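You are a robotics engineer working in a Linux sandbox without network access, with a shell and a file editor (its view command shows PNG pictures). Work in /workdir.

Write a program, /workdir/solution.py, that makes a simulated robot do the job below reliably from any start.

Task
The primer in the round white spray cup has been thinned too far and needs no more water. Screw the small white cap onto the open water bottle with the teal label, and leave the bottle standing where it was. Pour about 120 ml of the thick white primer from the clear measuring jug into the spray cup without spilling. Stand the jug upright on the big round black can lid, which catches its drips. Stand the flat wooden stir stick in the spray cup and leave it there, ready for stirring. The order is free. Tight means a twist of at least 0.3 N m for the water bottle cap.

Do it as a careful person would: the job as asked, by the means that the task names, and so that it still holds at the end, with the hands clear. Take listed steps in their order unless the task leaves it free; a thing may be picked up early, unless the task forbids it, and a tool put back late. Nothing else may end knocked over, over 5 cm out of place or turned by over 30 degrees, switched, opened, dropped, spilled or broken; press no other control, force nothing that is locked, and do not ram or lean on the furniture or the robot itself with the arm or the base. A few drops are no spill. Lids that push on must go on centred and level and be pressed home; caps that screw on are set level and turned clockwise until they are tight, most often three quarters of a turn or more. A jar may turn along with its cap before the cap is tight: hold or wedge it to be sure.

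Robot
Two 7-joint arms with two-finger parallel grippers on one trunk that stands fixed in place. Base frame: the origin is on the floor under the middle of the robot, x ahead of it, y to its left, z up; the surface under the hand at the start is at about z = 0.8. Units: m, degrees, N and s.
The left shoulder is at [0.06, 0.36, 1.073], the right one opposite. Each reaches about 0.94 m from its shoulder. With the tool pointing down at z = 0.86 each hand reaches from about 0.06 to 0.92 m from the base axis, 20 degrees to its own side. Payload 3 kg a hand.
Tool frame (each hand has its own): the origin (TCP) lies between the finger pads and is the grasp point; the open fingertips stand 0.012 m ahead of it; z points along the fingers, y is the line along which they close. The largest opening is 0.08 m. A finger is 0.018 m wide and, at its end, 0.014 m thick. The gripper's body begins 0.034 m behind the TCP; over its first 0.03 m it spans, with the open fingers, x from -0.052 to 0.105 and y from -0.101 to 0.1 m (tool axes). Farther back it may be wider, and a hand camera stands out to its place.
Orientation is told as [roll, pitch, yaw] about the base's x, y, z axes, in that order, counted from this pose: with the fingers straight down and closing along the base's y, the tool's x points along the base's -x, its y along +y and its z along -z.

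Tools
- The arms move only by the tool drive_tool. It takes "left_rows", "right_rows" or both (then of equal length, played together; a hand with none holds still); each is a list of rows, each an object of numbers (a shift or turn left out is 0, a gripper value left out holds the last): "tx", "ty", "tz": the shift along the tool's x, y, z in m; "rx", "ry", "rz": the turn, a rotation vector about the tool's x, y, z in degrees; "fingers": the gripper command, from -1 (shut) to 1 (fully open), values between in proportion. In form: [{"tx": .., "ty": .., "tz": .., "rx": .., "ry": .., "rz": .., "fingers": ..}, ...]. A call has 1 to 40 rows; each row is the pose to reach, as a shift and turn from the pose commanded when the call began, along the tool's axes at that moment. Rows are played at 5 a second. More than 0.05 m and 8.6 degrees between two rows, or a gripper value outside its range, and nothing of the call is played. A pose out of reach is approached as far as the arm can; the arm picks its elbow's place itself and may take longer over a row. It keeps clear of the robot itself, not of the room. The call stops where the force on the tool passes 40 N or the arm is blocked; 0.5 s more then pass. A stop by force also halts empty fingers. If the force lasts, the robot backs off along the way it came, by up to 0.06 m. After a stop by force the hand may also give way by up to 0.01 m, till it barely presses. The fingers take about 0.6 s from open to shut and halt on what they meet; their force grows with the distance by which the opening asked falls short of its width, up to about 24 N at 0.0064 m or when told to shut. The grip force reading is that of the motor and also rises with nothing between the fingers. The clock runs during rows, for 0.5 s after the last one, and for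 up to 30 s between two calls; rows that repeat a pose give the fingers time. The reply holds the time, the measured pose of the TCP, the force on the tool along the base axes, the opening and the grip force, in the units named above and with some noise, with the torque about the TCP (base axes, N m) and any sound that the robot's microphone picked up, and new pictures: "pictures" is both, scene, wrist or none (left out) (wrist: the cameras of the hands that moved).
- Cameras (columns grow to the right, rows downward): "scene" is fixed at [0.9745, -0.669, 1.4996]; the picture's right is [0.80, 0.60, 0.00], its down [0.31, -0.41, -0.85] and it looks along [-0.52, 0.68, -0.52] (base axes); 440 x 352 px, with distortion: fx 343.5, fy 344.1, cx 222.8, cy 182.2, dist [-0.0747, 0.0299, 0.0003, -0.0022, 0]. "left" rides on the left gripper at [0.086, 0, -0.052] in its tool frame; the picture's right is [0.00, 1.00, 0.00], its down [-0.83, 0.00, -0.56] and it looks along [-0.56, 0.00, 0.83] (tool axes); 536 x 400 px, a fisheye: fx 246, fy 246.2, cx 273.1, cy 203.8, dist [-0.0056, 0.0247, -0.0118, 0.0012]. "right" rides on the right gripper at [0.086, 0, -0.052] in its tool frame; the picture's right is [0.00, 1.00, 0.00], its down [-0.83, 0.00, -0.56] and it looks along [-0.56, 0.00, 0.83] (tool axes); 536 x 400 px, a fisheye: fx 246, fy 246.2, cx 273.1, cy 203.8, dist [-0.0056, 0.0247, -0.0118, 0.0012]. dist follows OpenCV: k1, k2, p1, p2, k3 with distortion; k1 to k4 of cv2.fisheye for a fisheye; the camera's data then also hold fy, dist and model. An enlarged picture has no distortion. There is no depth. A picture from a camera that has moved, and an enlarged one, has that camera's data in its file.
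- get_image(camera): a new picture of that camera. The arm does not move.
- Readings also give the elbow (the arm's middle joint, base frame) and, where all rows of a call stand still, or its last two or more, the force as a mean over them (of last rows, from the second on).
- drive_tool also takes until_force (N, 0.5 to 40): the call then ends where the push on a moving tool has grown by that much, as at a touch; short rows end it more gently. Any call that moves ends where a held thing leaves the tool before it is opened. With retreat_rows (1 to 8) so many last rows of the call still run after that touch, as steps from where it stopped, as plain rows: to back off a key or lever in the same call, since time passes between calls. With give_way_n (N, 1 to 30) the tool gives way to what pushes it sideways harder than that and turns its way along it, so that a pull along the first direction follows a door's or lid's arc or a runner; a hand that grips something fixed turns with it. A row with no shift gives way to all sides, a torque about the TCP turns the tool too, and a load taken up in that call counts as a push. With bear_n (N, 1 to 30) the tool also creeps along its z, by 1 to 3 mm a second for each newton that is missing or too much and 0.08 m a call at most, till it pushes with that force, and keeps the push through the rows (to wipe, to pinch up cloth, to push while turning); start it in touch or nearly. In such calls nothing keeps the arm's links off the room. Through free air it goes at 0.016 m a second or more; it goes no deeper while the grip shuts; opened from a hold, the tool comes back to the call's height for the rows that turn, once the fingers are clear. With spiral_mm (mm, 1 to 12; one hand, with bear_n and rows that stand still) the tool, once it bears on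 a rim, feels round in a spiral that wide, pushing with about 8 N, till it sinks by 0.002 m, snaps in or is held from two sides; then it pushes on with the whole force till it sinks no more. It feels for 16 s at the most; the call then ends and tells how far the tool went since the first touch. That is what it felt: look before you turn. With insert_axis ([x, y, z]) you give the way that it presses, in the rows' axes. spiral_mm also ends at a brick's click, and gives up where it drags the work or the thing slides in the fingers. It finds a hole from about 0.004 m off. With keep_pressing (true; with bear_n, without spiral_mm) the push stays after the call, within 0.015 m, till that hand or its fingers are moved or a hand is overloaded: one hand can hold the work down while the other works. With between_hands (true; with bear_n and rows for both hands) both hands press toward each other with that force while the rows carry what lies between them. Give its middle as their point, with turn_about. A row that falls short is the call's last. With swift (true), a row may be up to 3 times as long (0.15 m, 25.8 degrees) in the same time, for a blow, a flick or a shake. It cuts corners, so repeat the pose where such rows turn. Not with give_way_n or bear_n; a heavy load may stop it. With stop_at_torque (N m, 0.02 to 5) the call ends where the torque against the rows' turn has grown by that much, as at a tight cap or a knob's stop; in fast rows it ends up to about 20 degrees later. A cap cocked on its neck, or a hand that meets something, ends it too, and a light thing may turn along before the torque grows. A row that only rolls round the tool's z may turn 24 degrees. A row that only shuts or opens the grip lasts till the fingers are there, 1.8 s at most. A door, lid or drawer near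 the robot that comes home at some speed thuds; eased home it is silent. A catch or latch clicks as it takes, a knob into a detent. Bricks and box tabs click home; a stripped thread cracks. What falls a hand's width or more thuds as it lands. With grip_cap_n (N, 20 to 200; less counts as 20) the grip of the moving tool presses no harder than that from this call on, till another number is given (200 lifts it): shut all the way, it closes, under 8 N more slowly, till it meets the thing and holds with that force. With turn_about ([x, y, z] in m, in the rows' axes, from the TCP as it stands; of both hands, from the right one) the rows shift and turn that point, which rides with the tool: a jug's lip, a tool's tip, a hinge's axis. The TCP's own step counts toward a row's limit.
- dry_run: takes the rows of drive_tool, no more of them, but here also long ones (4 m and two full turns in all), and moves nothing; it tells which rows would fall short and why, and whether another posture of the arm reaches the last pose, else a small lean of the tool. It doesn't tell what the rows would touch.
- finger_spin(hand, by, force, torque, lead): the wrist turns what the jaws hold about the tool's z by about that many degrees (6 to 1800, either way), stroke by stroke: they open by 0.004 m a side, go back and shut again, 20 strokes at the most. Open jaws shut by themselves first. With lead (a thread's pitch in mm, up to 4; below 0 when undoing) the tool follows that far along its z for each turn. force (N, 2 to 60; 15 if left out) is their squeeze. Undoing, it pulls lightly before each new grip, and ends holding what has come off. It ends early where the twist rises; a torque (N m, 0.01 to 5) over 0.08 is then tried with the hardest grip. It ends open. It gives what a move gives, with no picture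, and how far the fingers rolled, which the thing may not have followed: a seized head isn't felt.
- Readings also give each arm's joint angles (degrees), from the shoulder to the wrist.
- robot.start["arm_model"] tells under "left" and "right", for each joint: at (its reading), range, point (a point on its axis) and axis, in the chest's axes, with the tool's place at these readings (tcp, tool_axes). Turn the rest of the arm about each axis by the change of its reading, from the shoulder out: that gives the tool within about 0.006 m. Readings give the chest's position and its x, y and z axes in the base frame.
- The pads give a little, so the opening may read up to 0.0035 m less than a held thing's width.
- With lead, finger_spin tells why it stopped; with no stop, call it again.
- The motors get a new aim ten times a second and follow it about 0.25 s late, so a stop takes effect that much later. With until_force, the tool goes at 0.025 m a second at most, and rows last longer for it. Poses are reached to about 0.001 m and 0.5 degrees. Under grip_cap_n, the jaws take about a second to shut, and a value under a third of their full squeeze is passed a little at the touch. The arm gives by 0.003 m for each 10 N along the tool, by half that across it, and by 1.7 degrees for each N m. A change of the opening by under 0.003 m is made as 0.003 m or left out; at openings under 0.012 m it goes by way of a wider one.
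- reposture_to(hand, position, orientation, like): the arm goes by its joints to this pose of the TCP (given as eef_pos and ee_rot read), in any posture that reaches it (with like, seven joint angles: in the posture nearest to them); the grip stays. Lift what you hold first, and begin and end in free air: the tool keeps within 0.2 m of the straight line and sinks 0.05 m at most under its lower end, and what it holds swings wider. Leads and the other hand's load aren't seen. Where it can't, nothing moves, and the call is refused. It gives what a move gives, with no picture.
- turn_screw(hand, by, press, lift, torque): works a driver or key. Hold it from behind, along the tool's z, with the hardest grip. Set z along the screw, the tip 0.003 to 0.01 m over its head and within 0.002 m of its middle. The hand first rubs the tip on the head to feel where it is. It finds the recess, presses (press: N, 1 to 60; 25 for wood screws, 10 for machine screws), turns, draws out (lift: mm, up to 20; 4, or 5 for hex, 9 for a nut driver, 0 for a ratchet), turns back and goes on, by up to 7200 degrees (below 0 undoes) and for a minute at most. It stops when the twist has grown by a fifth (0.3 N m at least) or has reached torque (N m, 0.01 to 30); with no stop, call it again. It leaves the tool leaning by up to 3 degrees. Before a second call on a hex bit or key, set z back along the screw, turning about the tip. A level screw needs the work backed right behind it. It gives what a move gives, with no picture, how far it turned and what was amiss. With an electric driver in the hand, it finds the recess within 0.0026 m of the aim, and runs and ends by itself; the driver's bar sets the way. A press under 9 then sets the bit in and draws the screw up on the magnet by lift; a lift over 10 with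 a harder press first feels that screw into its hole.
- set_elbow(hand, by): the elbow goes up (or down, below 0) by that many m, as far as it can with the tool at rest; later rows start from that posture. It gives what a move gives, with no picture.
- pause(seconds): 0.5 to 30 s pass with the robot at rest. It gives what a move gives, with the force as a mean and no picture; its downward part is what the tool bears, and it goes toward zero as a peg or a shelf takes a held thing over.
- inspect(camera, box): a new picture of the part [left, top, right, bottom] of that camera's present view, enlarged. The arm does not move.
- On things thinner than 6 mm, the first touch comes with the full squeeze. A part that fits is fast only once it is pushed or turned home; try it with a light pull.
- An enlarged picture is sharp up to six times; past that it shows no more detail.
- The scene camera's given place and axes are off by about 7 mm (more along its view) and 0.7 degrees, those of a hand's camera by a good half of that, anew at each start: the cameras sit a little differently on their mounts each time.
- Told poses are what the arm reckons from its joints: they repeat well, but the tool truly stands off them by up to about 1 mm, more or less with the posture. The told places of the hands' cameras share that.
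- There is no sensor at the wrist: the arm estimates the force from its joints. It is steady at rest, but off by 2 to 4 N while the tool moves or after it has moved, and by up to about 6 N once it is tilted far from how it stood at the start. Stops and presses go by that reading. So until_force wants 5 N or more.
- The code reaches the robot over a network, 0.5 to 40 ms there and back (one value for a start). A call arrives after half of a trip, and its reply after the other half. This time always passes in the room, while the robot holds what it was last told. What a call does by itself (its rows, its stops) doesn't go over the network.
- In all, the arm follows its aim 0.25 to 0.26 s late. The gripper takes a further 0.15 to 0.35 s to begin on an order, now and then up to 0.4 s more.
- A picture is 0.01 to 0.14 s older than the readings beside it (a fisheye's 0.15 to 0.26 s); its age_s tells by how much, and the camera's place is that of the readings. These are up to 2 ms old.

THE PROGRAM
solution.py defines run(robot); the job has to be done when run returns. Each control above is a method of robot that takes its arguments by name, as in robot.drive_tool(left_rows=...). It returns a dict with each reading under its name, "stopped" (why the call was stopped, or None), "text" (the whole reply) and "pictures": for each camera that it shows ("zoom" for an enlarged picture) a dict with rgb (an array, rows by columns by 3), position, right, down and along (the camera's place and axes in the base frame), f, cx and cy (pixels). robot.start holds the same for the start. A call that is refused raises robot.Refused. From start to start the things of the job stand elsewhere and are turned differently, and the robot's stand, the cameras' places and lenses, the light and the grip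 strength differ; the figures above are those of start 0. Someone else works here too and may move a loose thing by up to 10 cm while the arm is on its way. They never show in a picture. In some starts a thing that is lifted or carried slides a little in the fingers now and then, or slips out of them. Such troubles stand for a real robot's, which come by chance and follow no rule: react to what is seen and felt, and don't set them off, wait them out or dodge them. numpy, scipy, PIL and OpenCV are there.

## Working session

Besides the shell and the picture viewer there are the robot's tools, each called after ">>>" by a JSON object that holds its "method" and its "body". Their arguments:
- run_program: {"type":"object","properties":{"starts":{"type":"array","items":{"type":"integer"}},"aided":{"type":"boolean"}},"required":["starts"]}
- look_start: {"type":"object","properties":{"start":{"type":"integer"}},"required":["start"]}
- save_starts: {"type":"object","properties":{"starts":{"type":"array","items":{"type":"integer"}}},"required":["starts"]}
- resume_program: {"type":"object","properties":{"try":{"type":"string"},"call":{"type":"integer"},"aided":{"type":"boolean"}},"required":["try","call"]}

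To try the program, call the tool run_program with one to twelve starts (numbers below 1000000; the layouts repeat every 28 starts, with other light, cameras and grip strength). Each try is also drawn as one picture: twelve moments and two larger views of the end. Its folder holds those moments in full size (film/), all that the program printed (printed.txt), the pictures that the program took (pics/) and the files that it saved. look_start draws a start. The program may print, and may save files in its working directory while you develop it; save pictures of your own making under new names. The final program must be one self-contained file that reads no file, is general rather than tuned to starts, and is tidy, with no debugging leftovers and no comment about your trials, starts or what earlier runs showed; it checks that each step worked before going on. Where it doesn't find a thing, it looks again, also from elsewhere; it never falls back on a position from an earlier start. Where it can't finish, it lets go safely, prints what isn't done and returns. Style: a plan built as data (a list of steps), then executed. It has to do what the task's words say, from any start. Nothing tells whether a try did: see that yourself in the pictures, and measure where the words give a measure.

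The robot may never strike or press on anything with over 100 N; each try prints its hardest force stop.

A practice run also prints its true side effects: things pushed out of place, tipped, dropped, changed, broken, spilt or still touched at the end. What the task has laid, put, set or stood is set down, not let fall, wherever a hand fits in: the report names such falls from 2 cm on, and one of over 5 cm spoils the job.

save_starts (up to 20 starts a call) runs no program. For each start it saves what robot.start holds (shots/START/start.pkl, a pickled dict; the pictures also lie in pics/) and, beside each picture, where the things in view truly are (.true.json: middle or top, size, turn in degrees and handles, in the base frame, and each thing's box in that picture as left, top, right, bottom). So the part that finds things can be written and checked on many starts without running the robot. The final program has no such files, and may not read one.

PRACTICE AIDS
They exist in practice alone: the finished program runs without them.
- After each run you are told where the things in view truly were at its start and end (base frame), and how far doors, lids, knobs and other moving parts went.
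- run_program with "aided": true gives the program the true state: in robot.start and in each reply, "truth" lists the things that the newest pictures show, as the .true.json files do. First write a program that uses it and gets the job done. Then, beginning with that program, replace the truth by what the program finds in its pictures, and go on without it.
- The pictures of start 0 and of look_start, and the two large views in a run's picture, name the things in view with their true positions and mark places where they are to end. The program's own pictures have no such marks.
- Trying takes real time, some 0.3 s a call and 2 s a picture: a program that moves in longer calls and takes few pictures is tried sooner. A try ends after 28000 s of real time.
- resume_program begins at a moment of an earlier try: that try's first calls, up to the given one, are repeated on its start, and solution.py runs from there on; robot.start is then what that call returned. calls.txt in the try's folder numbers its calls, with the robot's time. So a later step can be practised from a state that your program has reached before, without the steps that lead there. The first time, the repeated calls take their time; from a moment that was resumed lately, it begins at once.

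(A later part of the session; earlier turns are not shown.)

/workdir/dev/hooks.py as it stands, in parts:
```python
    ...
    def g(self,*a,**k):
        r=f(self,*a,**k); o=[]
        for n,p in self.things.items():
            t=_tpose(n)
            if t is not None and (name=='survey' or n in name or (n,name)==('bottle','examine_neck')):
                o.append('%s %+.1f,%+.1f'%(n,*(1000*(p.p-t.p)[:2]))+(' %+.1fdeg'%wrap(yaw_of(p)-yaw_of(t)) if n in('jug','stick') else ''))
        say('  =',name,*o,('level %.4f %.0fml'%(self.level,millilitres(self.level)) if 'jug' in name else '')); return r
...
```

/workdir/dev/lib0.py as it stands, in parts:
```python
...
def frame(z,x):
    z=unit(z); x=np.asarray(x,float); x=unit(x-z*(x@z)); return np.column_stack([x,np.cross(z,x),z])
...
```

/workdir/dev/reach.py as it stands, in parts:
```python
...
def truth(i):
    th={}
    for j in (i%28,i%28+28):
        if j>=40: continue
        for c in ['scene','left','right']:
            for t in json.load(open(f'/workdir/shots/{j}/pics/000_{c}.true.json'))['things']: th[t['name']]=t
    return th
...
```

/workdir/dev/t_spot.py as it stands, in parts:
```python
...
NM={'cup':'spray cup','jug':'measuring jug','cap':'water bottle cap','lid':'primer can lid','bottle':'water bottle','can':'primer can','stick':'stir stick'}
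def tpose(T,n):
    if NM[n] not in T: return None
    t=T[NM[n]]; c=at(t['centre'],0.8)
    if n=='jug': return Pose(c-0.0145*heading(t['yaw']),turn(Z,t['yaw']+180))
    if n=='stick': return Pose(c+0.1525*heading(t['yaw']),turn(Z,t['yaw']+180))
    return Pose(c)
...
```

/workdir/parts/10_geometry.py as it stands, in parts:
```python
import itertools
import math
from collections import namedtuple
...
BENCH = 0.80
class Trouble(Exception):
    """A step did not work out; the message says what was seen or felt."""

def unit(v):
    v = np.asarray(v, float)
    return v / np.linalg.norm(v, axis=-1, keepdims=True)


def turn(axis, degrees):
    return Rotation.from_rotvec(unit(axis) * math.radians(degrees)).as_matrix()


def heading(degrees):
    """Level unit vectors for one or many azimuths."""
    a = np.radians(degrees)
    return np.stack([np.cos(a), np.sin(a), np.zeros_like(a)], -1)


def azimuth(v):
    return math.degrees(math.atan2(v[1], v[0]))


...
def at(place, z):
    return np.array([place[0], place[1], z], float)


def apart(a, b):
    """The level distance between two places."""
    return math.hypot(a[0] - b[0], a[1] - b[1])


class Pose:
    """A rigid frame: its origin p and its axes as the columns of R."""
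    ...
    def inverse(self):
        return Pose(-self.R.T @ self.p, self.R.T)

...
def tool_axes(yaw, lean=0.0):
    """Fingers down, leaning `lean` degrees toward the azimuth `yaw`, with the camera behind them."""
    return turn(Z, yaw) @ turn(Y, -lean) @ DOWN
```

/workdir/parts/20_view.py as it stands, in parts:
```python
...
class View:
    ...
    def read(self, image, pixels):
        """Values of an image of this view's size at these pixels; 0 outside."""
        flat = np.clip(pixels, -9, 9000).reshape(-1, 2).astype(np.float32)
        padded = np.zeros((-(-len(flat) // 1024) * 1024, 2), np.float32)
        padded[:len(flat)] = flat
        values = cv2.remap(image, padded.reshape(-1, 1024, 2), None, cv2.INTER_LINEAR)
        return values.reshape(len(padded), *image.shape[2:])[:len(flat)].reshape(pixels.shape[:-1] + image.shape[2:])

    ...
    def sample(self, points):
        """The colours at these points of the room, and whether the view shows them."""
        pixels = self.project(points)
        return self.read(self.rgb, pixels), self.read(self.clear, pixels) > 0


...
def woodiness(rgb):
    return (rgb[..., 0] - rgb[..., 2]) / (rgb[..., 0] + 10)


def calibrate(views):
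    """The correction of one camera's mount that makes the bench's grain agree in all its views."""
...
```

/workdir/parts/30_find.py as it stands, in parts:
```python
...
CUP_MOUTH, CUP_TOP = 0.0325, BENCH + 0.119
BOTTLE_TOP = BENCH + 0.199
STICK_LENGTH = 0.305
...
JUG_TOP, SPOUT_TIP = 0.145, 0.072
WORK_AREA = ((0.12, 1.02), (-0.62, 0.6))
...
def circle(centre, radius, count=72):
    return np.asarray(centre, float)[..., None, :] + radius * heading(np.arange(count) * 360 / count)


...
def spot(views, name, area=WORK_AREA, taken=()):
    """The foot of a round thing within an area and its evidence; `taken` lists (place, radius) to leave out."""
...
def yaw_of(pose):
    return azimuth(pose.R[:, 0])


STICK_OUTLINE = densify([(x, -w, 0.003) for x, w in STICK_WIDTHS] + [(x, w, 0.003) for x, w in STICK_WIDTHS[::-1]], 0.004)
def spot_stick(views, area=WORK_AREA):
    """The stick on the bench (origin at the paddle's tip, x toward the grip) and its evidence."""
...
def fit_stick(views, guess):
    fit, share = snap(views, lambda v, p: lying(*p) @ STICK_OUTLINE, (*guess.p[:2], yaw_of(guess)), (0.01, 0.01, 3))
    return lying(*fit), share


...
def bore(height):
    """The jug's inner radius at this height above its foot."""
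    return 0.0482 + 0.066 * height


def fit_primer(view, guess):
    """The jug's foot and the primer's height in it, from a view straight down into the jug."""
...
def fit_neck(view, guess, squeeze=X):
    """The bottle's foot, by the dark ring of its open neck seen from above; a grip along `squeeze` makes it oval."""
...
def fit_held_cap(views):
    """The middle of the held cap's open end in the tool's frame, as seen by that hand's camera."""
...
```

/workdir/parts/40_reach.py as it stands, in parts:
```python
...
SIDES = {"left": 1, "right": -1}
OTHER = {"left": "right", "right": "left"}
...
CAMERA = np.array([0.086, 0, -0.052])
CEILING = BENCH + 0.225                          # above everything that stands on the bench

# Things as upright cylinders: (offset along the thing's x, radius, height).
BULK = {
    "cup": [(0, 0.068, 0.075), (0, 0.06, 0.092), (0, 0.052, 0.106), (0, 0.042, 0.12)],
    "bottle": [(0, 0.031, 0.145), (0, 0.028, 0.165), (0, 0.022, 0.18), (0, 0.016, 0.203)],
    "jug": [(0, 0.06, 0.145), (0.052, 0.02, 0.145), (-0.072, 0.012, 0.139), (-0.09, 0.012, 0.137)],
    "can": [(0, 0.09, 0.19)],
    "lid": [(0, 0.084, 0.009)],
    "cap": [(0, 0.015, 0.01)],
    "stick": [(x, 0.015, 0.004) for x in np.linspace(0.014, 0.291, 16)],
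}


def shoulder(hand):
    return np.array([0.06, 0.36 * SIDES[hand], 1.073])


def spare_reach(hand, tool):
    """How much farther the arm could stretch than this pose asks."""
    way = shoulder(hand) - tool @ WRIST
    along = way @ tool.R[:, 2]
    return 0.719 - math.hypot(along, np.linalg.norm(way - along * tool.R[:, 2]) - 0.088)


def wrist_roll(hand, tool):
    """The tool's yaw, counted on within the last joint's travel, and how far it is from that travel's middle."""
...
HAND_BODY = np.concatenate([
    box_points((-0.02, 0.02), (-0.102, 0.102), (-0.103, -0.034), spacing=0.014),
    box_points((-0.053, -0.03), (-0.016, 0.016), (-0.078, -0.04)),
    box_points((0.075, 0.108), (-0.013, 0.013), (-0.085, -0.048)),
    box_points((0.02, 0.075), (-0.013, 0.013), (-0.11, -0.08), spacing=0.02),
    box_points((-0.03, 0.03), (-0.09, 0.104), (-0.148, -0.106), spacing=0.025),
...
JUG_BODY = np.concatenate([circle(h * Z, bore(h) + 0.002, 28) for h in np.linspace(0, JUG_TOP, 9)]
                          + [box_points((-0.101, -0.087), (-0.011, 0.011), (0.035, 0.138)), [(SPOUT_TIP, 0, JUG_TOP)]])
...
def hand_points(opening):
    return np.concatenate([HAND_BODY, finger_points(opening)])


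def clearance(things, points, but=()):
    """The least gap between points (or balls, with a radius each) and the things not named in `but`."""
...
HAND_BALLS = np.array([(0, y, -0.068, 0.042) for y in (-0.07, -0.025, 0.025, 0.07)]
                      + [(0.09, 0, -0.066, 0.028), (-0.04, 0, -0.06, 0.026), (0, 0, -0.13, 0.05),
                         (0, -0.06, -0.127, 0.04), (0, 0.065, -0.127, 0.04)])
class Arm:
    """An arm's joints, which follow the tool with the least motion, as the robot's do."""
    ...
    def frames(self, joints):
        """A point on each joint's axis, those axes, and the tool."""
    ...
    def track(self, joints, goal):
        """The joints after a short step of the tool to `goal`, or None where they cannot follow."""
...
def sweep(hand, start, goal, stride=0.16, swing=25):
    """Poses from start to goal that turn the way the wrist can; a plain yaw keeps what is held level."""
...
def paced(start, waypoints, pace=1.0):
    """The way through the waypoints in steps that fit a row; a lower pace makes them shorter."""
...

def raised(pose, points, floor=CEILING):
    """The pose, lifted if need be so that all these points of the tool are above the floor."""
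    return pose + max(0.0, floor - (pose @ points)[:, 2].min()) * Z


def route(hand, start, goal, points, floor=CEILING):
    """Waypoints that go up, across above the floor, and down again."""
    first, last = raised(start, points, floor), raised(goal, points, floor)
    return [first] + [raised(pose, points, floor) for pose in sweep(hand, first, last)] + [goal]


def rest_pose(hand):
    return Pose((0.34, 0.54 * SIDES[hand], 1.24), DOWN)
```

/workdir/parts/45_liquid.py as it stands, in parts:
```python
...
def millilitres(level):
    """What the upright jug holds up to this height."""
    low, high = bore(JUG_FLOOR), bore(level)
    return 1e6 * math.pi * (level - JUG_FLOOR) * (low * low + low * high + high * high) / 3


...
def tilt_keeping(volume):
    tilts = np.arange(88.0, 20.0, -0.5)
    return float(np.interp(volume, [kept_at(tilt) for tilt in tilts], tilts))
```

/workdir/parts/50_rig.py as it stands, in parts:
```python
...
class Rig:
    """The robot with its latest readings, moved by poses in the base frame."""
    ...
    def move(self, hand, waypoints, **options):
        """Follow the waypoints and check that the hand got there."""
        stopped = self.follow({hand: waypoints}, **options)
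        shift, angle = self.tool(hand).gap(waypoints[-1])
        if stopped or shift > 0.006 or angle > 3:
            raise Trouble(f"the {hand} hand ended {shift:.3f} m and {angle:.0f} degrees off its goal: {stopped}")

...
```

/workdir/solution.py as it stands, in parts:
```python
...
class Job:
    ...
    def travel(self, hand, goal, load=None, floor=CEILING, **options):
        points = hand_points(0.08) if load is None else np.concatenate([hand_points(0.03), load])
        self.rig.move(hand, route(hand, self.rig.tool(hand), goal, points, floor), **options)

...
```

```bash
cd /workdir && cp -r parts /tmp/parts_old && cat > parts/60_bench.py <<'EOF'


# ----------------------------------------------------------------------------- the bench

SURVEY = [((0.46, 0.20, 1.14), 0, -34), ((0.60, 0.22, 1.17), 0, 0),       # the left hand's place, yaw and lean
          ((0.50, 0.25, 1.15), -80, 0), ((0.55, 0.25, 1.15), -165, 0)]
SURVEY_SHIFTS = [(0, 0, 0), (-0.08, 0.1, 0.03), (0.06, -0.03, 0.05)]
LEAST_EVIDENCE = {"cup": 0.42, "jug": 0.5, "lid": 0.45, "bottle": 0.28, "stick": 0.55, "cap": 0.4, "can": 0.12}
FINGERTIP = 0.0128                               # the TCP's height with the fingertips just over a surface
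OPEN_HAND = hand_points(0.08)

Hold = namedtuple("Hold", "name grasp load")     # what a hand carries, where it took it, and the points of both


def strain(hand, *tools):
    """A cost that grows as the arm nears its full stretch or the wrist the end of its travel."""
    cost = 0.0
    for tool in tools:
        reach, roll = spare_reach(hand, tool), abs(wrist_roll(hand, tool)[1])
        if reach < 0.004 or roll > 170:
            return math.inf
        cost = max(cost, max(0.0, 1 - reach / 0.07) ** 2 + max(0.0, roll / 110 - 1))
    return cost


def crowding(gap, least, ample):
    """A cost for a clearance: none from `ample` on, unbearable under `least`."""
    return math.inf if gap < least else max(0.0, (ample - gap) / (ample - least))


def nearest_hand(place):
    return min(SIDES, key=lambda hand: apart(shoulder(hand), place))


class Bench:
    """What is known of the things on the bench, and how the hands get about over it."""

    def __init__(self, robot):
        self.rig = Rig(robot)
        self.things, self.held, self.rest_joints = {}, {}, {}
        self.views, self.surveys = [], 0
        self.calibrated = dict.fromkeys(SIDES, False)

    def rehearse(self, hand, waypoints, beside=None):
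        """The cost of a way for the arm's links and joints, and the joints at its end.

        `beside` gives the other arm's joints, if they will differ from what they are now.
        """
        arm, joints, trail = self.rig.arms[hand], self.rig.joints(hand), []
        for pose in paced(self.rig.tool(hand), waypoints, 2.0):
            joints = arm.track(joints, pose)
            if joints is None:
                return math.inf, None
            trail.append(joints)
        trail = trail[min(1, len(trail) - 1):] or [joints]
        balls = np.array([arm.balls(step) for step in trail])
        links, balls = balls[:, :-len(HAND_BALLS)].reshape(-1, 4), balls.reshape(-1, 1, 4)
        other = self.rig.arms[OTHER[hand]].balls(self.rig.joints(OTHER[hand]) if beside is None else beside)
        between = np.linalg.norm(balls[..., :3] - other[:, :3], axis=-1) - balls[..., 3] - other[:, 3]
        room = min(clearance(self.things, links), (links[:, 2] - links[:, 3]).min() - BENCH)
        slack = np.degrees(np.minimum(trail - arm.low, arm.high - trail).min())
        return crowding(room, 0.008, 0.05) + crowding(between.min(), 0.015, 0.07) + crowding(slack, -1, 12), joints

    def choose(self, options, way_of, what, further=None):
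        """The best of the options (cost, hand, ...) once its way, `way_of(hand, ...)`, has been rehearsed."""
        rehearsed = []
        for cost, *option in sorted(options, key=lambda o: o[0])[:400]:
            if cost == math.inf or len(rehearsed) > 40 or (len(rehearsed) > 2 and cost > min(r[0] for r in rehearsed)):
                break
            extra, joints = self.rehearse(option[0], way_of(*option))
            if extra < math.inf and further:
                extra += further(joints)
            if extra < math.inf:
                rehearsed.append((cost + extra, option))
        for _, option in sorted(rehearsed, key=lambda r: r[0])[:12]:
            if self.rig.can_follow(option[0], way_of(*option)):
                return option
        raise Trouble(f"no hand finds a way to {what}")

    def way_to(self, hand, goal, load=None, start=None):
        """Waypoints that go up, across above everything on the bench, and down to the goal."""
        if load is None:
            load = self.held[hand].load if hand in self.held else OPEN_HAND
        floor = BENCH + 0.022 + max(height for name in ("bottle", *self.things) for _, _, height in BULK[name])
        first, last = (raised(pose, load, floor) for pose in (start or self.rig.tool(hand), goal))
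        return [first] + [raised(pose, load, floor) for pose in sweep(hand, first, last)] + [goal]

    def turning(self, hand, goal):
        """A small cost for rolling the wrist from where it is to this pose."""
        return abs(wrist_roll(hand, goal)[0] - wrist_roll(hand, self.rig.tool(hand))[0]) / 300

    def park(self, *hands):
        rig = self.rig
        for hand in hands:
            rest = rest_pose(hand)
            if apart(rig.tool(hand).p, rest.p) > 0.01:
                way = self.way_to(hand, rest)
                rig.follow({hand: way if self.rehearse(hand, way)[1] is not None else [way[0] + 0.08 * Z]}, settle=0)
            like = self.rest_joints.setdefault(hand, rig.joints(hand))
            if apart(rig.tool(hand).p, rest.p) > 0.01 or np.degrees(np.abs(rig.joints(hand) - like).max()) > 25:
                rig.call("reposture_to", hand=hand, position=rest.p.tolist(), orientation=[0, 0, 0],
                         like=np.degrees(like).tolist())

    def hover(self, hand, place, height, lean=-18):
        """Bring the hand's camera straight above a place."""
        if OTHER[hand] not in self.held:
            self.park(OTHER[hand])
        options = []
        for yaw in range(0, 360, 15):
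            axes = tool_axes(yaw, lean)
            pose = Pose(at(place, height) - axes @ CAMERA, axes)
            options.append((strain(hand, pose) + self.turning(hand, pose), hand, pose))
        _, pose = self.choose(options, self.way_to, "look down on its work")
        self.rig.move(hand, self.way_to(hand, pose))

    # ------------------------------------------------------------------------- looking

    def survey(self):
        """Look over the whole bench with both hands, each time from other places, and note where things are."""
        rig, views = self.rig, {hand: [] for hand in SIDES}
        shift = SURVEY_SHIFTS[self.surveys % len(SURVEY_SHIFTS)]
        self.surveys += 1
        for place, yaw, lean in SURVEY:
            goals = {hand: Pose(np.add(place, shift) * (1, side, 1), tool_axes(side * yaw, lean))
                     for hand, side in SIDES.items()}
            rig.follow({hand: sweep(hand, rig.tool(hand), goal) for hand, goal in goals.items()},
                       opening=0.08, pictures="wrist")
            for hand in SIDES:
                views[hand].append(rig.view(hand, rig.state["pictures"][hand]))
        rig.follow({hand: sweep(hand, rig.tool(hand), rest_pose(hand)) for hand in SIDES}, settle=0)
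        self.park(*SIDES)
        for hand in SIDES:
            if not self.calibrated[hand]:
                rig.mount[hand], self.calibrated[hand] = calibrate(views[hand])
        self.views = views["left"] + views["right"]
        self.things = {name: pose for name, pose in self.things.items() if name not in LEAST_EVIDENCE}
        for name, least in LEAST_EVIDENCE.items():
            pose, strength = self.search(self.views, name, ((0.5, 1.3), WORK_AREA[1]) if name == "can" else WORK_AREA)
            if strength >= least:
                self.things[name] = pose

    def search(self, views, name, area):
        if name == "stick":
            return spot_stick(views, area)
        taken = [(pose @ (offset * X), radius + 0.01) for other, pose in self.things.items()
                 if other != name and {other, name} != {"jug", "lid"} for offset, radius, _ in BULK[other]]
        return spot(views, name, area, taken)

    def need(self, *names):
        """Make sure that these things have been found."""
        for _ in SURVEY_SHIFTS:
            if any(name not in self.things for name in names):
                self.park(*self.rest_joints)
                self.survey()
        for name in names:
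            if name not in self.things:
                raise Trouble(f"the {name} is nowhere to be seen")

    def confirm(self, name, hand):
        """Check that a thing still is where it was seen."""
        self.rig.look(hand), self.rig.look(OTHER[hand])

    def examine_cup(self, hand):
        self.park(OTHER[hand])
        cup = self.things["cup"]
        way = at(cup.p - shoulder(hand), 0)
        place = shoulder(hand) + unit(way) * min(np.linalg.norm(way) - 0.06, 0.72)
        self.rig.move(hand, self.way_to(hand, Pose(at(place, 1.1), tool_axes(azimuth(way)))))
        self.things["cup"], share = fit_round([self.rig.zoom(hand, cup.p + 0.06 * Z, 0.1)], "cup", cup)
        expect(share > 0.3, "the cup is not where it was")

    def is_bare(self, place):
        """Whether the last survey showed plain wood around this place."""
        samples = [view.sample(circle(at(place, BENCH), 0.03, 16)) for view in self.views]
        return np.mean(np.concatenate([woodiness(rgb)[seen] > 0.15 for rgb, seen in samples] + [[0]])) > 0.75

    # ------------------------------------------------------------------------- taking and leaving

    def take(self, hand, name, widths, body):
        """Shut the fingers on a thing, whose points `body` gives in its own frame."""
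        width, tool = self.rig.grip(hand, 0.0), self.rig.tool(hand)
        expect(widths[0] < width < widths[1], f"the fingers shut to {width:.4f} m, which is not the {name}")
        self.held[hand] = Hold(name, tool, np.concatenate([OPEN_HAND, tool.inverse() @ self.things.pop(name) @ body]))

    def lower(self, hand, goal):
        """Lower the hand until it, or what it holds, touches down at about this pose."""
        return self.rig.follow({hand: [goal + -0.012 * Z]}, pace=0.05, until_force=5)

    def release(self, hand):
        """Open the fingers gently and draw them back."""
        rig, width = self.rig, self.rig.opening(hand)
        for more in (0.003, 0.007, 0.011, 0.025):
            rig.grip(hand, width + more)
        self.held.pop(hand, None)
        rig.follow({hand: [rig.tool(hand) @ Pose(-0.06 * Z)]}, pace=0.3, settle=0)

    def clear_hands(self):
        """Put back whatever is still carried, let go, and take both hands to rest."""
        rig = self.rig
        for hand in ("right", "left"):
            hold = self.held.get(hand)
            if hold and rig.opening(hand) > 0.002 and rig.tool(hand).gap(hold.grasp)[0] > 0.003:
                with contextlib.suppress(Trouble):
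                    rig.move(hand, self.way_to(hand, hold.grasp + 0.03 * Z), pace=0.5)
                self.lower(hand, hold.grasp)
            if apart(rig.tool(hand).p, rest_pose(hand).p) > 0.01 or hold:
                self.release(hand)
                self.park(hand)
EOF
rm parts/60_job.py
cat > parts/70_primer.py <<'EOF'


# ----------------------------------------------------------------------------- pouring the primer

PORTION, PORTION_SLACK = 120.0, 12.0             # ml
LID_TOP = BENCH + 0.008


def jug_grip(around, lean, flipped):
    """The tool in the jug's frame when it pinches the wall `around` degrees from the handle."""
    out, height = heading(180 + around), JUG_TOP - (0.024 - 0.0003 * abs(lean))
    z = unit(-Z - 0.066 * out)
    y = unit(out - z * (out @ z)) * (-1 if flipped else 1)
    z = turn(y, lean) @ z
    return Pose((bore(height) + 0.001) * out + height * Z, np.column_stack([np.cross(y, z), y, z]))


def pouring(cup, way, tilt, above=0.024):
    """The jug with its spout over the cup's mouth, pointing along the azimuth `way`."""
    spout = Pose(at(cup.p, CUP_TOP + above) + 0.002 * heading(way), turn(Z, way) @ turn(Y, tilt))
    return spout @ Pose((-SPOUT_TIP, 0, -JUG_TOP))


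class Primer:
    """Pours by the jug's tilt, measures by the level left in it, and stands the jug on the lid."""

    def __init__(self, bench):
        self.bench, self.rig = bench, bench.rig
        self.hand = self.grip = self.way = None
        self.full = self.left = None             # ml in the jug at first and now
        self.lag = 10.0                          # ml by which more runs out than the jug's shape says

    def is_poured(self):
        return self.full is not None and self.full - self.left > PORTION - PORTION_SLACK

    def is_on_lid(self):
        things = self.bench.things
        return "jug" in things and "lid" in things and apart(things["jug"].p, things["lid"].p) < 0.02

    def examine_jug(self):
        bench = self.bench
        bench.need("jug", "lid")
        foot = bench.things["jug"].p
        foot = at(foot, LID_TOP if apart(foot, bench.things["lid"].p) < 0.084 else BENCH)
        hand = nearest_hand(foot)
        bench.hover(hand, foot, 1.17)
        view = self.rig.zoom(hand, foot + 0.13 * Z, 0.098)
        found, level, share = fit_primer(view, Pose(foot))
        expect(share > 0.5 and apart(found, foot) < 0.02, "the jug is not where it was")
        spout, lead = fit_spout(view, found)
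        expect(lead > 0.1, "the jug's spout cannot be made out")
        bench.things["jug"], self.left = Pose(found, turn(Z, spout)), millilitres(level)
        self.full = self.full or self.left

    def grips(self, hand):
        """The ways for a hand to take the jug and later stand it on the lid, each with its cost."""
        things, fingers = self.bench.things, hand_points(0.03)
        lid = [Pose(at(things["lid"].p, LID_TOP), turn(Z, yaw)) for yaw in range(0, 360, 30)]
        for around, lean, flipped in itertools.product((26, -26, 36, -36, 50, -50), (0, 12, -12, 22, -22), (False, True)):
            grip = jug_grip(around, lean, flipped)
            grasp = things["jug"] @ grip
            cost = (abs(around) / 50 + abs(lean) / 60 + strain(hand, grasp, grasp + 0.23 * Z)
                    + min(strain(hand, jug @ grip, jug @ grip + 0.22 * Z) for jug in lid)
                    + crowding(clearance(things, grasp @ fingers, ["jug"]), 0.006, 0.03))
            if cost < math.inf:
                yield cost, grip

    def plan_pour(self):
        bench = self.bench
        bench.need("jug", "cup", "lid", "bottle")
        bench.examine_cup(nearest_hand(bench.things["cup"].p))
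        bench.park(*SIDES)
        jug, cup, options = bench.things["jug"], bench.things["cup"], []
        for hand in SIDES:
            home = azimuth(shoulder(hand) - cup.p)
            for (cost, grip), way in itertools.product(self.grips(hand), home + np.arange(-90, 91, 15)):
                poses = [pouring(cup, way, 45, 0.19), pouring(cup, way, 52), pouring(cup, way, 78)]
                cost += strain(hand, *(pose @ grip for pose in poses)) + abs(abs(way - home) - 50) / 200
                if cost < math.inf:
                    points = np.concatenate([grip @ HAND_BODY[::3], JUG_BODY[::2]])
                    gap = min(clearance(bench.things, pose @ points, ["jug", "cup"]) for pose in poses)
                    options.append((cost + crowding(gap, 0.015, 0.06), hand, grip, way))

        def way_of(hand, grip, way):
            load = np.concatenate([OPEN_HAND, grip.inverse() @ JUG_BODY])
            return (bench.way_to(hand, jug @ grip) + bench.way_to(hand, pouring(cup, way, 45, 0.06) @ grip, load, jug @ grip)
                    + [pouring(cup, way, tilt) @ grip for tilt in (52, 78)])

        self.hand, self.grip, self.way = bench.choose(options, way_of, "pour")

    def plan_carry(self):
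        bench = self.bench
        bench.park(*SIDES)
        options = [(cost, hand, grip) for hand in SIDES for cost, grip in self.grips(hand)]
        self.hand, self.grip = bench.choose(options, lambda hand, grip: bench.way_to(hand, bench.things["jug"] @ grip), "the jug")

    def take_jug(self):
        bench, rig, hand = self.bench, self.rig, self.hand
        grasp = bench.things["jug"] @ self.grip
        rig.move(hand, bench.way_to(hand, grasp + 0.05 * Z), opening=0.028)
        bench.confirm("jug", hand)
        rig.move(hand, [grasp], pace=0.3, until_force=8)
        bench.take(hand, "jug", (0.002, 0.009), JUG_BODY)
        rig.look(hand)
        rig.move(hand, [grasp + 0.03 * Z], pace=0.25)
        rig.look(hand)

    def tip_jug(self):
        bench, rig, hand = self.bench, self.rig, self.hand
        cup = bench.things["cup"]

        def tilted(*tilts, above=0.024):
            return [pouring(cup, self.way, tilt, above) @ self.grip for tilt in tilts]

        ready, tilt = tilt_keeping(self.left) - 9, tilt_keeping(self.full - PORTION + self.lag)
        rig.move(hand, bench.way_to(hand, *tilted(45, above=0.06)), pace=0.6)
        bench.confirm("cup", hand)
        rig.zoom(OTHER[hand], cup.p + 0.15 * Z, 0.2)
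        rig.move(hand, tilted(ready), pace=0.3)
        rig.move(hand, tilted(*np.linspace(ready, tilt, 30)[1:]))
        rig.look(hand), rig.zoom(OTHER[hand], cup.p + 0.13 * Z, 0.08)
        rig.call("pause", seconds=15)
        rig.look(hand), rig.zoom(OTHER[hand], cup.p + 0.13 * Z, 0.08)
        rig.move(hand, tilted(*np.linspace(tilt, ready, 8)[1:]))
        rig.call("pause", seconds=4)
        rig.move(hand, tilted(45, above=0.06), pace=0.3, settle=0)
        self.tilt = tilt

    def stand_jug(self):
        bench, rig, hand, grip = self.bench, self.rig, self.hand, self.grip
        points, options = np.concatenate([grip @ HAND_BODY[::2], JUG_BODY]), []
        for yaw in range(0, 360, 15):
            jug = Pose(at(bench.things["lid"].p, LID_TOP), turn(Z, yaw))
            options.append((strain(hand, jug @ grip, jug @ grip + 0.22 * Z) + bench.turning(hand, jug @ grip)
                            + crowding(clearance(bench.things, jug @ points, ["lid", "stick"]), 0.01, 0.06), hand, jug))
        _, jug = bench.choose(options, lambda hand, jug: bench.way_to(hand, jug @ grip), "the lid")
        rig.move(hand, bench.way_to(hand, jug @ grip + 0.03 * Z), pace=0.6)
        bench.confirm("lid", hand)
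        bench.lower(hand, jug @ grip)
        bench.release(hand)
        bench.things["jug"] = jug
EOF
cat > parts/75_cap.py <<'EOF'


# ----------------------------------------------------------------------------- capping the bottle

SCREWER, HOLDER = "right", "left"
CAP_BODY = circle(0.005 * Z, 0.015, 8)
SEATED = BOTTLE_TOP - 0.0048                     # the height of the cap's open end when it rests on the thread


class Cap:
    """One hand holds the bottle while the other seats the cap and screws it tight."""

    def __init__(self, bench):
        self.bench, self.rig = bench, bench.rig
        self.offset = None                       # of the held cap's open end, in the tool's frame
        self.tight = False

    def is_tight(self):
        return self.tight

    def examine_neck(self):
        bench = self.bench
        bench.need("bottle")
        bottle = bench.things["bottle"]
        bench.hover(SCREWER, bottle.p, 1.125)
        view = self.rig.zoom(SCREWER, at(bottle.p, BOTTLE_TOP), 0.03)
        bench.things["bottle"], share = fit_neck(view, bottle, unit(at(self.rig.tool(HOLDER).R[:, 1], 0)))
        expect(share > 0.3, "the bottle's open neck is not where it was")

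    def examine_cap(self):
        bench = self.bench
        bench.need("cap", "bottle")
        cap = bench.things["cap"]
        bench.hover(SCREWER, cap.p, 1.12)
        bench.things["cap"], share = fit_round([self.rig.zoom(SCREWER, cap.p, 0.04)], "cap", cap)
        expect(share > 0.4, "the cap is not where it was")

    def grasps(self, place, leans):
        """The ways to take a cap at this place, each with its cost."""
        bench, points = self.bench, hand_points(0.046)
        for yaw, lean in itertools.product(range(0, 360, 15), leans):
            grasp = Pose(place + (FINGERTIP + 0.0001 * abs(lean)) * Z, tool_axes(yaw, lean))
            gap = min(clearance(bench.things, (grasp + up * Z) @ points, ["cap"]) for up in (0, 0.05))
            yield (3 * bool(lean) + abs(lean) / 30 + strain(SCREWER, grasp) + crowding(gap, 0.004, 0.025)
                   + bench.turning(SCREWER, grasp), SCREWER, grasp)

    def grasp_cap(self, leans):
        bench, rig = self.bench, self.rig
        self.examine_cap()
        cap = bench.things["cap"]
        _, grasp = bench.choose(list(self.grasps(cap.p, leans)), bench.way_to, "the cap")
        rig.move(SCREWER, bench.way_to(SCREWER, grasp + 0.03 * Z), opening=0.046)
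        rig.zoom(SCREWER, cap.p, 0.04)
        bench.confirm("cap", SCREWER)
        rig.move(SCREWER, [grasp], pace=0.15, until_force=8)
        bench.take(SCREWER, "cap", (0.026, 0.033), CAP_BODY)
        return grasp

    def take_cap(self):
        """Take the cap with the fingers straight down; where the bottle is in the way, shift the cap first."""
        if self.grasp_cap((0, 8, -8, 15, -15, -25)).R[2, 2] > -0.999:
            self.shift_cap()
            self.grasp_cap((0,))
        self.offset, share = fit_held_cap([self.rig.zoom(SCREWER, self.rig.tool(SCREWER) @ (0.008 * Z), 0.025)])

    def shift_cap(self):
        bench, rig = self.bench, self.rig
        grasp, points, options = rig.tool(SCREWER), hand_points(0.046), []
        for way, far in itertools.product(range(0, 360, 20), (0.04, 0.07, 0.1, 0.15, 0.2)):
            goal = grasp + far * heading(way)
            if bench.is_bare(goal.p) and clearance(bench.things, at(goal.p, BENCH)[None]) > 0.04:
                room = clearance(bench.things, at(goal.p, BENCH)[None], ["stick", "lid"])
                cost = 10 * (0.3 * far - min(room, 0.14)) + crowding(clearance(bench.things, goal @ points), 0.01, 0.03)
                low = [grasp + 0.008 * Z, goal + 0.008 * Z]
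                gap = min(clearance(bench.things, pose @ points) for pose in paced(low[0], low[1:], 0.5))
                options.append((cost + crowding(gap, 0.004, 0.02), SCREWER, low, goal))
                options.append((cost + 2, SCREWER, bench.way_to(SCREWER, low[-1]), goal))

        def way_of(hand, waypoints, goal):
            return waypoints + [Pose(goal.p, tool_axes(wrist_roll(hand, goal)[0]))]

        _, waypoints, goal = bench.choose(options, way_of, "a free place for the cap")
        rig.move(SCREWER, waypoints, pace=0.4)
        bench.lower(SCREWER, goal)
        bench.release(SCREWER)
        bench.things["cap"] = Pose(at(goal.p, BENCH))

    def screwing_pose(self):
        neck = at(self.bench.things["bottle"].p, SEATED + FINGERTIP)
        return Pose(neck, tool_axes(azimuth(neck - shoulder(SCREWER)) - 45 * SIDES[SCREWER]))

    def hold_bottle(self):
        bench, rig = self.bench, self.rig
        bench.park(SCREWER)
        bottle, options = bench.things["bottle"], []
        out = azimuth(bottle.p - shoulder(HOLDER))
        for way, (lean, roll, height) in itertools.product(out + np.arange(-80, 81, 10), ((76, 0, 0.905), (86, 180, 0.89))):
            grasp = Pose(at(bottle.p, height) - 0.005 * heading(way), tool_axes(way, lean) @ turn(Z, roll))
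            before = grasp + -0.06 * heading(way)
            gap = min(clearance(bench.things, pose @ OPEN_HAND, ["bottle"]) for pose in (grasp, before))
            options.append((strain(HOLDER, grasp, before) + crowding(gap, 0.012, 0.05) + roll / 360, HOLDER, before, grasp))
        screwing = self.screwing_pose()
        turning = bench.way_to(SCREWER, screwing) + [screwing @ Pose(R=turn(Z, angle)) for angle in (60, 0, -60)]
        _, before, grasp = bench.choose(options, lambda hand, before, grasp: bench.way_to(hand, before) + [grasp],
                                        "hold the bottle", lambda joints: bench.rehearse(SCREWER, turning, joints)[0])
        rig.move(HOLDER, bench.way_to(HOLDER, before), opening=0.08)
        bench.confirm("bottle", HOLDER)
        rig.move(HOLDER, [grasp], pace=0.2, until_force=8)
        width = rig.grip(HOLDER, 0.056)
        bench.held[HOLDER] = Hold("bottle", rig.tool(HOLDER), OPEN_HAND)

    def seat_cap(self):
        rig = self.rig
        self.examine_neck()
        offset, share = fit_held_cap([rig.zoom(SCREWER, rig.tool(SCREWER) @ (0.008 * Z), 0.025)])
        seat = self.screwing_pose() @ Pose((0, -self.offset[1], 0))
        rig.move(SCREWER, sweep(SCREWER, rig.tool(SCREWER), seat + 0.04 * Z) + [seat + 0.022 * Z], pace=0.5)
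        offset1, share1 = fit_held_cap([rig.zoom(SCREWER, rig.tool(SCREWER) @ (0.008 * Z), 0.025)])
        rig.follow({SCREWER: [seat + -0.004 * Z]}, pace=0.04, until_force=5)
        offset2, share2 = fit_held_cap([rig.zoom(SCREWER, rig.tool(SCREWER) @ (0.008 * Z), 0.025)])
        first = rig.tool(SCREWER).p - seat.p
        reply = rig.call("drive_tool", **{f"{SCREWER}_rows": [{"tz": 0.0}] * 3}, bear_n=8, spiral_mm=4)
        say("  cap", np.round(self.offset * 1000, 1), np.round(offset * 1000, 1), round(share, 2), np.round(offset1 * 1000, 1), round(share1, 2), np.round(offset2 * 1000, 1), round(share2, 2),
              "touch", np.round(first * 1000, 1), "spiral", np.round((rig.tool(SCREWER).p - seat.p) * 1000, 1), reply["stopped"])
        rig.zoom(SCREWER, rig.tool(SCREWER) @ (0.008 * Z), 0.025)
        del self.bench.held[SCREWER]

    def tighten(self):
        bench, rig = self.bench, self.rig
        rig.grip(HOLDER, 0.048)
        reply = rig.call("finger_spin", hand=SCREWER, by=540, force=24, torque=0.45, lead=3)
        rig.move(SCREWER, [rig.tool(SCREWER) + 0.04 * Z], pace=0.4)
        rig.zoom(SCREWER, at(bench.things["bottle"].p, BOTTLE_TOP), 0.03)
        bench.park(SCREWER)
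        bench.release(HOLDER)
        bench.park(HOLDER)
        self.tight = True
EOF
cat > parts/80_stick.py <<'EOF'


# ----------------------------------------------------------------------------- standing the stick

class Stick:
    """Takes the stick by its edges, turns it upright and stands it on the cup's floor, paddle down."""

    def __init__(self, bench):
        self.bench, self.rig = bench, bench.rig
        self.hand = self.grip = self.stood = None
        self.standing = False

    def is_standing(self):
        return self.standing

    def examine_stick(self):
        bench = self.bench
        bench.need("stick", "cup")
        bench.examine_cup(nearest_hand(bench.things["cup"].p))
        stick = bench.things["stick"]
        middle = stick @ (STICK_LENGTH / 2 * X)
        hand = nearest_hand(middle)
        bench.hover(hand, middle, 1.14, -28)
        bench.things["stick"], share = fit_stick([self.rig.zoom(hand, middle, 0.17)], stick)
        expect(share > 0.6, "the stick is not where it was")

    def way_into_cup(self, hand, start, grip, stood):
        centred = Pose(at(self.bench.things["cup"].p, stood.p[2]), stood.R) @ grip
        load = np.concatenate([OPEN_HAND, grip.inverse() @ STICK_OUTLINE])
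        return self.bench.way_to(hand, centred + 0.14 * Z, load, start) + [centred + 0.03 * Z, stood @ grip + 0.012 * Z]

    def plan(self):
        bench = self.bench
        bench.park(*SIDES)
        stick, cup = bench.things["stick"], bench.things["cup"]
        points, options = hand_points(0.044), []
        for hand, along, yaw in itertools.product(SIDES, (0.195, 0.242, 0.285), (180, 0)):
            grip = Pose((along, 0, FINGERTIP), tool_axes(yaw))
            cost = (abs(along - 0.2) * 5 + strain(hand, stick @ grip)
                    + crowding(clearance(bench.things, stick @ grip @ points, ["stick"]), 0.004, 0.025))
            for way, lean in itertools.product(azimuth(cup.p - shoulder(hand)) + np.arange(-90, 91, 15), (5, -5)):
                stood = Pose(at(cup.p, BENCH + 0.008) + 0.0028 * lean * heading(way), turn(Z, way) @ turn(Y, lean - 90))
                tool = stood @ grip
                total = cost + strain(hand, tool, tool + 0.22 * Z) + 0.2 * (lean < 0)
                if total < math.inf:
                    gap = min(clearance(bench.things, pose @ points) for pose in (tool, tool @ Pose(-0.06 * Z)))
                    options.append((total + crowding(gap, 0.012, 0.04), hand, grip, stood))

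        def way_of(hand, grip, stood):
            return bench.way_to(hand, stick @ grip) + self.way_into_cup(hand, stick @ grip, grip, stood)

        self.hand, self.grip, self.stood = bench.choose(options, way_of, "stand the stick")

    def take_stick(self):
        bench, rig, hand = self.bench, self.rig, self.hand
        grasp = bench.things["stick"] @ self.grip
        rig.move(hand, bench.way_to(hand, grasp + 0.03 * Z), opening=0.044)
        bench.confirm("stick", hand)
        rig.move(hand, [grasp], pace=0.15, until_force=8)
        bench.take(hand, "stick", (0.018, 0.031), STICK_OUTLINE)
        rig.look(hand)

    def stand_stick(self):
        bench, rig, hand = self.bench, self.rig, self.hand
        cup = bench.things["cup"]
        waypoints = self.way_into_cup(hand, rig.tool(hand), self.grip, self.stood)
        rig.move(hand, waypoints[:-2], pace=0.8)
        bench.confirm("cup", hand)
        rig.zoom(OTHER[hand], cup.p + 0.22 * Z, 0.22)
        rig.move(hand, waypoints[-2:], pace=0.3, until_force=8)
        bench.lower(hand, self.stood @ self.grip)
        bench.release(hand)
        bench.things["stood stick"] = cup
        rig.look(hand)
        bench.park(hand)
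        rig.zoom(hand, cup.p + 0.15 * Z, 0.2), rig.zoom(OTHER[hand], cup.p + 0.15 * Z, 0.2)
        self.standing = True
EOF
cat > parts/90_run.py <<'EOF'


# ----------------------------------------------------------------------------- the plan

Step = namedtuple("Step", "title is_done actions")
ATTEMPTS = 4


def make_plan(bench):
    primer, cap, stick = Primer(bench), Cap(bench), Stick(bench)
    return [
        Step("pour about 120 ml of primer into the spray cup", primer.is_poured,
             [primer.examine_jug, primer.plan_pour, primer.take_jug, primer.tip_jug, primer.stand_jug, primer.examine_jug]),
        Step("stand the jug on the can lid", primer.is_on_lid,
             [primer.examine_jug, primer.plan_carry, primer.take_jug, primer.stand_jug, primer.examine_jug]),
        Step("screw the cap onto the water bottle", cap.is_tight,
             [cap.examine_neck, cap.take_cap, cap.hold_bottle, cap.seat_cap, cap.tighten]),
        Step("stand the stir stick in the spray cup", stick.is_standing,
             [stick.examine_stick, stick.plan, stick.take_stick, stick.stand_stick]),
    ]


def carry_out(step, bench):
    """Work at a step until it is done; after trouble, clear the hands and look afresh."""
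    for _ in range(ATTEMPTS):
        try:
            for action in step.actions:
                if step.is_done() and not bench.held:
                    return
                action()
        except Trouble as trouble:
            print(f"{step.title}: {trouble}")
            bench.clear_hands()
            bench.survey()


def run(robot):
    bench = Bench(robot)
    plan = make_plan(bench)
    try:
        for step in plan:
            carry_out(step, bench)
        bench.clear_hands()
    except Trouble as trouble:
        print(f"giving up: {trouble}")
    for step in plan:
        if not step.is_done():
            print(f"not done: {step.title}")
EOF
python - <<'EOF'
import re
p='/workdir/parts/10_geometry.py'; s=open(p).read()
s=s.replace("import itertools\n","import contextlib\nimport itertools\n")
s=s.replace('''def unit(v):''','''def expect(condition, otherwise):
    if not condition:
        raise Trouble(otherwise)


def unit(v):''',1)
open(p,'w').write(s)
p='/workdir/parts/40_reach.py'; s=open(p).read()
a=s.index("def route("); b=s.index("def rest_pose")
s=s[:a]+s[b:]
s=s.replace("CEILING = BENCH + 0.225                          # above everything that stands on the bench\n","")
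s=s.replace("def raised(pose, points, floor=CEILING)","def raised(pose, points, floor)")
s=s.replace('''    "stick": [(x, 0.015, 0.004) for x in np.linspace(0.014, 0.291, 16)],
''','''    "stick": [(x, 0.015, 0.004) for x in np.linspace(0.014, 0.291, 16)],
    "stood stick": [(0, 0.1, 0.31)],
''')
open(p,'w').write(s)
EOF
cat > dev/t_plan.py <<'EOF'
# offline planning test with a fake rig that tracks by the arm model
exec(open('/workdir/dev/t_spot.py').read().split("if __name__")[0])
from reach import truth
class FakeRig(Rig):
    def __init__(s,S):
        chest=Pose(S['chest position'],np.transpose(S['chest axes'])); s.arms={h:Arm(S['arm_model'][h],chest) for h in SIDES}
        s.q={h:np.radians(S[h+'_joint angles']) for h in SIDES}; s.state={}; s.w={h:0.08 for h in SIDES}; s.mount={h:np.zeros(6) for h in SIDES}
    def tool(s,h): return s.arms[h].frames(s.q[h])[2]
    def joints(s,h): return s.q[h]
    def opening(s,h): return s.w[h]
    def can_follow(s,h,w): return True
    def follow(s,paths,pace=1,opening=None,settle=2,**o):
        for h,w in paths.items():
            if o.get('until_force')==5: w=[w[-1]+0.012*Z]
            for p in paced(s.tool(h),w):
                q=s.arms[h].track(s.q[h],p)
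                if q is None: OUT.append('SHORT '+sys._getframe(2).f_code.co_name); return 'short'
                s.q[h]=q
        if o.get('until_force')==5: return 'touch'
    def call(s,name,**a):
        if name=='reposture_to': s.q[a['hand']]=np.radians(a['like']); OUT.append('rp')
        return {'stopped':None,'fingers rolled':0}
    def grip(s,h,o): return {'take_jug':0.005}.get(sys._getframe(2).f_code.co_name,0.029)
    def look(s,h): pass
    def zoom(s,*a): pass
def say(*a): pass
OUT=[]; LEVEL=[0.047]
fit_round=lambda v,n,g:(g,1); fit_primer=lambda v,g:(g.p,LEVEL[0],1); fit_neck=lambda v,g,s=0:(g,1); fit_stick=lambda v,g:(g,1); fit_held_cap=lambda v:(np.array([0,0,.0128]),1)
def fakebench(i):
    S=pickle.load(open(f'shots/{i}/start.pkl','rb')); T=truth(i); j=Bench.__new__(Bench); j.rig=FakeRig(S); j.rest_joints={}; j.held={}
    j.things={n:tpose(T,n) for n in NM if NM[n] in T}
    j.things['cap']=j.things['lid']+(-0.01,-0.53,0); x0=j.things['cap'].p[0]
    j.is_bare=lambda p:x0-0.12<p[0]<x0+0.03; j.confirm=lambda *a:None
    for h in SIDES:
        j.rig.follow({h:sweep(h,j.rig.tool(h),rest_pose(h))}); j.rest_joints[h]=j.rig.q[h]
    return j
_ch=Bench.choose
def choose(self,options,way_of,what,further=None):
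    t0=time.time(); o=_ch(self,options,way_of,what,further); c=[x[0] for x in options if all(a is b or np.isscalar(a) and a==b for a,b in zip(x[1:],o))][0]
    r=self.rehearse(o[0],way_of(*o))[0]
    if 'look' not in what: OUT.append('%s[%s] %.1f+%.1f'%(what[-7:],o[0][0],c,r)+(' %.0fs'%(time.time()-t0) if time.time()-t0>3 else ''))
    return o
Bench.choose=choose
if __name__=='__main__':
  for i in map(int,sys.argv[1:]):
    j=fakebench(i); OUT.clear(); t0=time.time()
    fit_spout=lambda v,f:(yaw_of(j.things['jug']),1)
    plan=make_plan(j)
    for step in plan[:1]+plan[2:]:
        try:
            for a in step.actions: a()
        except Trouble as e:
            OUT.append('FAIL '+a.__name__+' '+str(e)); j.held={}
            for h in SIDES: j.rig.q[h]=j.rest_joints[h]
    print(i,' | '.join(OUT),'%.0fs'%(time.time()-t0),flush=True)
EOF
export OMP_NUM_THREADS=1; (python dev/t_plan.py $(seq 0 13) > /tmp/a.txt 2>&1 &  python dev/t_plan.py $(seq 14 27) > /tmp/b.txt 2>&1; wait); cat /tmp/a.txt /tmp/b.txt
```

```text
0 pour[l] 1.6+0.0 | the lid[l] 0.0+0.0 | rp | the cap[r] 4.4+0.9 | the cap[r] 1.0+0.0 | the cap[r] 0.0+0.0 |  bottle[l] 0.5+0.0 | e stick[l] 0.2+0.0 2s
1 pour[r] 0.6+0.0 | the lid[r] 0.7+0.0 | rp | the cap[r] 4.2+0.3 | the cap[r] -1.0+0.0 | the cap[r] 0.0+0.0 |  bottle[l] 0.5+0.0 | e stick[r] 0.2+0.0 3s
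2 pour[r] 1.2+0.0 | the lid[r] 0.0+0.0 | rp | the cap[r] 4.8+0.0 | the cap[r] -1.1+0.5 | the cap[r] 0.0+0.5 |  bottle[l] 0.0+0.5 | e stick[r] 0.4+0.0 2s
3 pour[l] 0.5+0.0 | the lid[l] 0.0+0.0 | rp | the cap[r] 0.1+0.0 |  bottle[l] 0.6+0.0 | e stick[l] 0.4+0.0 | rp 2s
4 pour[r] 0.5+0.0 | the lid[r] 0.2+0.0 | the cap[r] 0.2+0.5 |  bottle[l] 0.0+0.2 | e stick[l] 0.4+0.1 | rp 3s
5 pour[l] 0.5+0.0 | the lid[l] 0.0+0.0 | the cap[r] 0.1+0.7 |  bottle[l] 0.9+0.0 | e stick[l] 0.9+0.3 | rp 3s
6 pour[l] 0.9+0.0 | the lid[l] 0.0+0.0 | the cap[r] 0.1+0.0 |  bottle[l] 0.4+0.0 | rp | e stick[r] 0.4+0.0 | rp 3s
7 pour[r] 0.8+0.0 | the lid[r] 0.1+0.0 | the cap[r] 4.5+0.1 | the cap[r] -1.1+0.3 | the cap[r] 0.0+0.3 |  bottle[l] 0.8+0.0 | e stick[l] 0.2+0.0 3s
8 pour[l] 0.6+0.0 | the lid[l] 0.0+0.0 | the cap[r] 0.0+0.0 |  bottle[l] 0.9+0.0 | e stick[l] 0.4+0.0 | rp 3s
9 pour[l] 0.6+0.0 | the lid[l] 0.0+0.0 | the cap[r] 0.5+1.4 |  bottle[l] 0.0+0.8 | rp | e stick[l] 0.2+0.0 3s
10 pour[l] 0.5+0.0 | the lid[l] 0.0+0.0 | the cap[r] 0.5+0.4 |  bottle[l] 0.2+0.3 | e stick[l] 0.2+0.0 | rp 3s
11 pour[r] 0.7+0.0 | the lid[r] 0.0+0.0 | the cap[r] 0.2+0.7 |  bottle[l] 0.8+0.0 | e stick[r] 0.4+0.0 | rp 2s
12 pour[l] 0.5+0.0 | the lid[l] 0.0+0.0 | the cap[r] 0.2+0.0 |  bottle[l] 0.9+0.0 | e stick[l] 0.2+0.0 2s
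13 pour[l] 1.0+0.0 | the lid[l] 0.1+0.0 | rp | the cap[r] 0.1+0.3 |  bottle[l] 0.8+0.0 | e stick[l] 0.2+0.0 2s
14 pour[r] 1.9+0.0 | the lid[r] 0.0+0.0 | rp | the cap[r] 0.7+0.9 |  bottle[l] 0.0+0.2 | e stick[r] 0.2+0.0 2s
15 pour[r] 1.0+0.0 | the lid[r] 0.4+0.0 | rp | the cap[r] 4.0+0.3 | the cap[r] -1.0+0.0 | the cap[r] 0.0+0.0 |  bottle[l] 0.0+0.8 | e stick[l] 0.2+0.0 3s
16 pour[r] 1.1+0.0 | the lid[r] 0.0+0.0 | rp | the cap[r] 4.1+0.2 | the cap[r] -1.0+0.0 | the cap[r] 0.0+0.0 |  bottle[l] 0.5+0.0 | e stick[r] 0.7+0.0 | rp 2s
17 pour[l] 0.5+0.0 | the lid[l] 0.0+0.0 | the cap[r] 4.6+0.2 | the cap[r] -1.1+0.4 | the cap[r] 0.0+0.5 |  bottle[l] 0.8+0.0 | e stick[l] 0.9+0.0 4s
18 pour[r] 0.5+0.0 | the lid[r] 0.1+0.0 | the cap[r] 0.0+0.7 |  bottle[l] 0.0+0.5 | e stick[l] 0.4+0.0 | rp 3s
19 pour[l] 0.5+0.0 | the lid[l] 0.0+0.0 | the cap[r] 5.0+1.5 | the cap[r] -1.0+0.2 | FAIL take_cap no hand finds a way to the cap | e stick[l] 0.2+0.0 3s
20 pour[l] 0.5+0.0 | the lid[l] 0.0+0.0 | the cap[r] 4.4+0.3 | the cap[r] -1.1+0.4 | the cap[r] 0.0+0.5 |  bottle[l] 0.5+0.0 | e stick[r] 0.2+0.1 | rp 4s
21 pour[l] 1.8+0.0 | the lid[l] 0.0+0.0 | rp | the cap[r] 0.1+0.0 |  bottle[l] 0.8+0.0 | e stick[r] 0.2+0.0 | rp 2s
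22 pour[l] 0.6+0.0 | the lid[l] 0.1+0.0 | rp | the cap[r] 0.1+0.0 |  bottle[l] 0.7+0.0 | e stick[l] 0.2+0.0 2s
23 pour[l] 0.7+0.0 | the lid[l] 0.0+0.0 | the cap[r] 0.2+0.0 |  bottle[l] 0.9+0.0 | e stick[l] 0.2+0.0 2s
24 pour[l] 0.9+0.0 | the lid[l] 0.1+0.0 | the cap[r] 4.6+0.7 | the cap[r] 1.0+0.0 | the cap[r] 0.0+0.0 |  bottle[l] 0.0+0.1 | e stick[l] 0.2+0.0 | rp 2s
25 pour[r] 0.8+0.0 | the lid[r] 0.0+0.0 | the cap[r] 4.3+0.0 | the cap[r] -1.1+0.0 | the cap[r] 0.0+0.0 | rp |  bottle[l] 0.0+0.9 | rp | e stick[r] 0.2+0.0 2s
26 pour[r] 1.1+0.0 | the lid[r] 0.3+0.0 | rp | the cap[r] 0.1+0.0 |  bottle[l] 0.5+0.0 | e stick[r] 0.4+0.1 | rp 2s
27 pour[l] 1.2+0.0 | the lid[l] 0.0+0.0 | rp | the cap[r] 0.8+0.6 |  bottle[l] 0.6+0.0 | e stick[l] 0.2+0.0 | rp 2s
```

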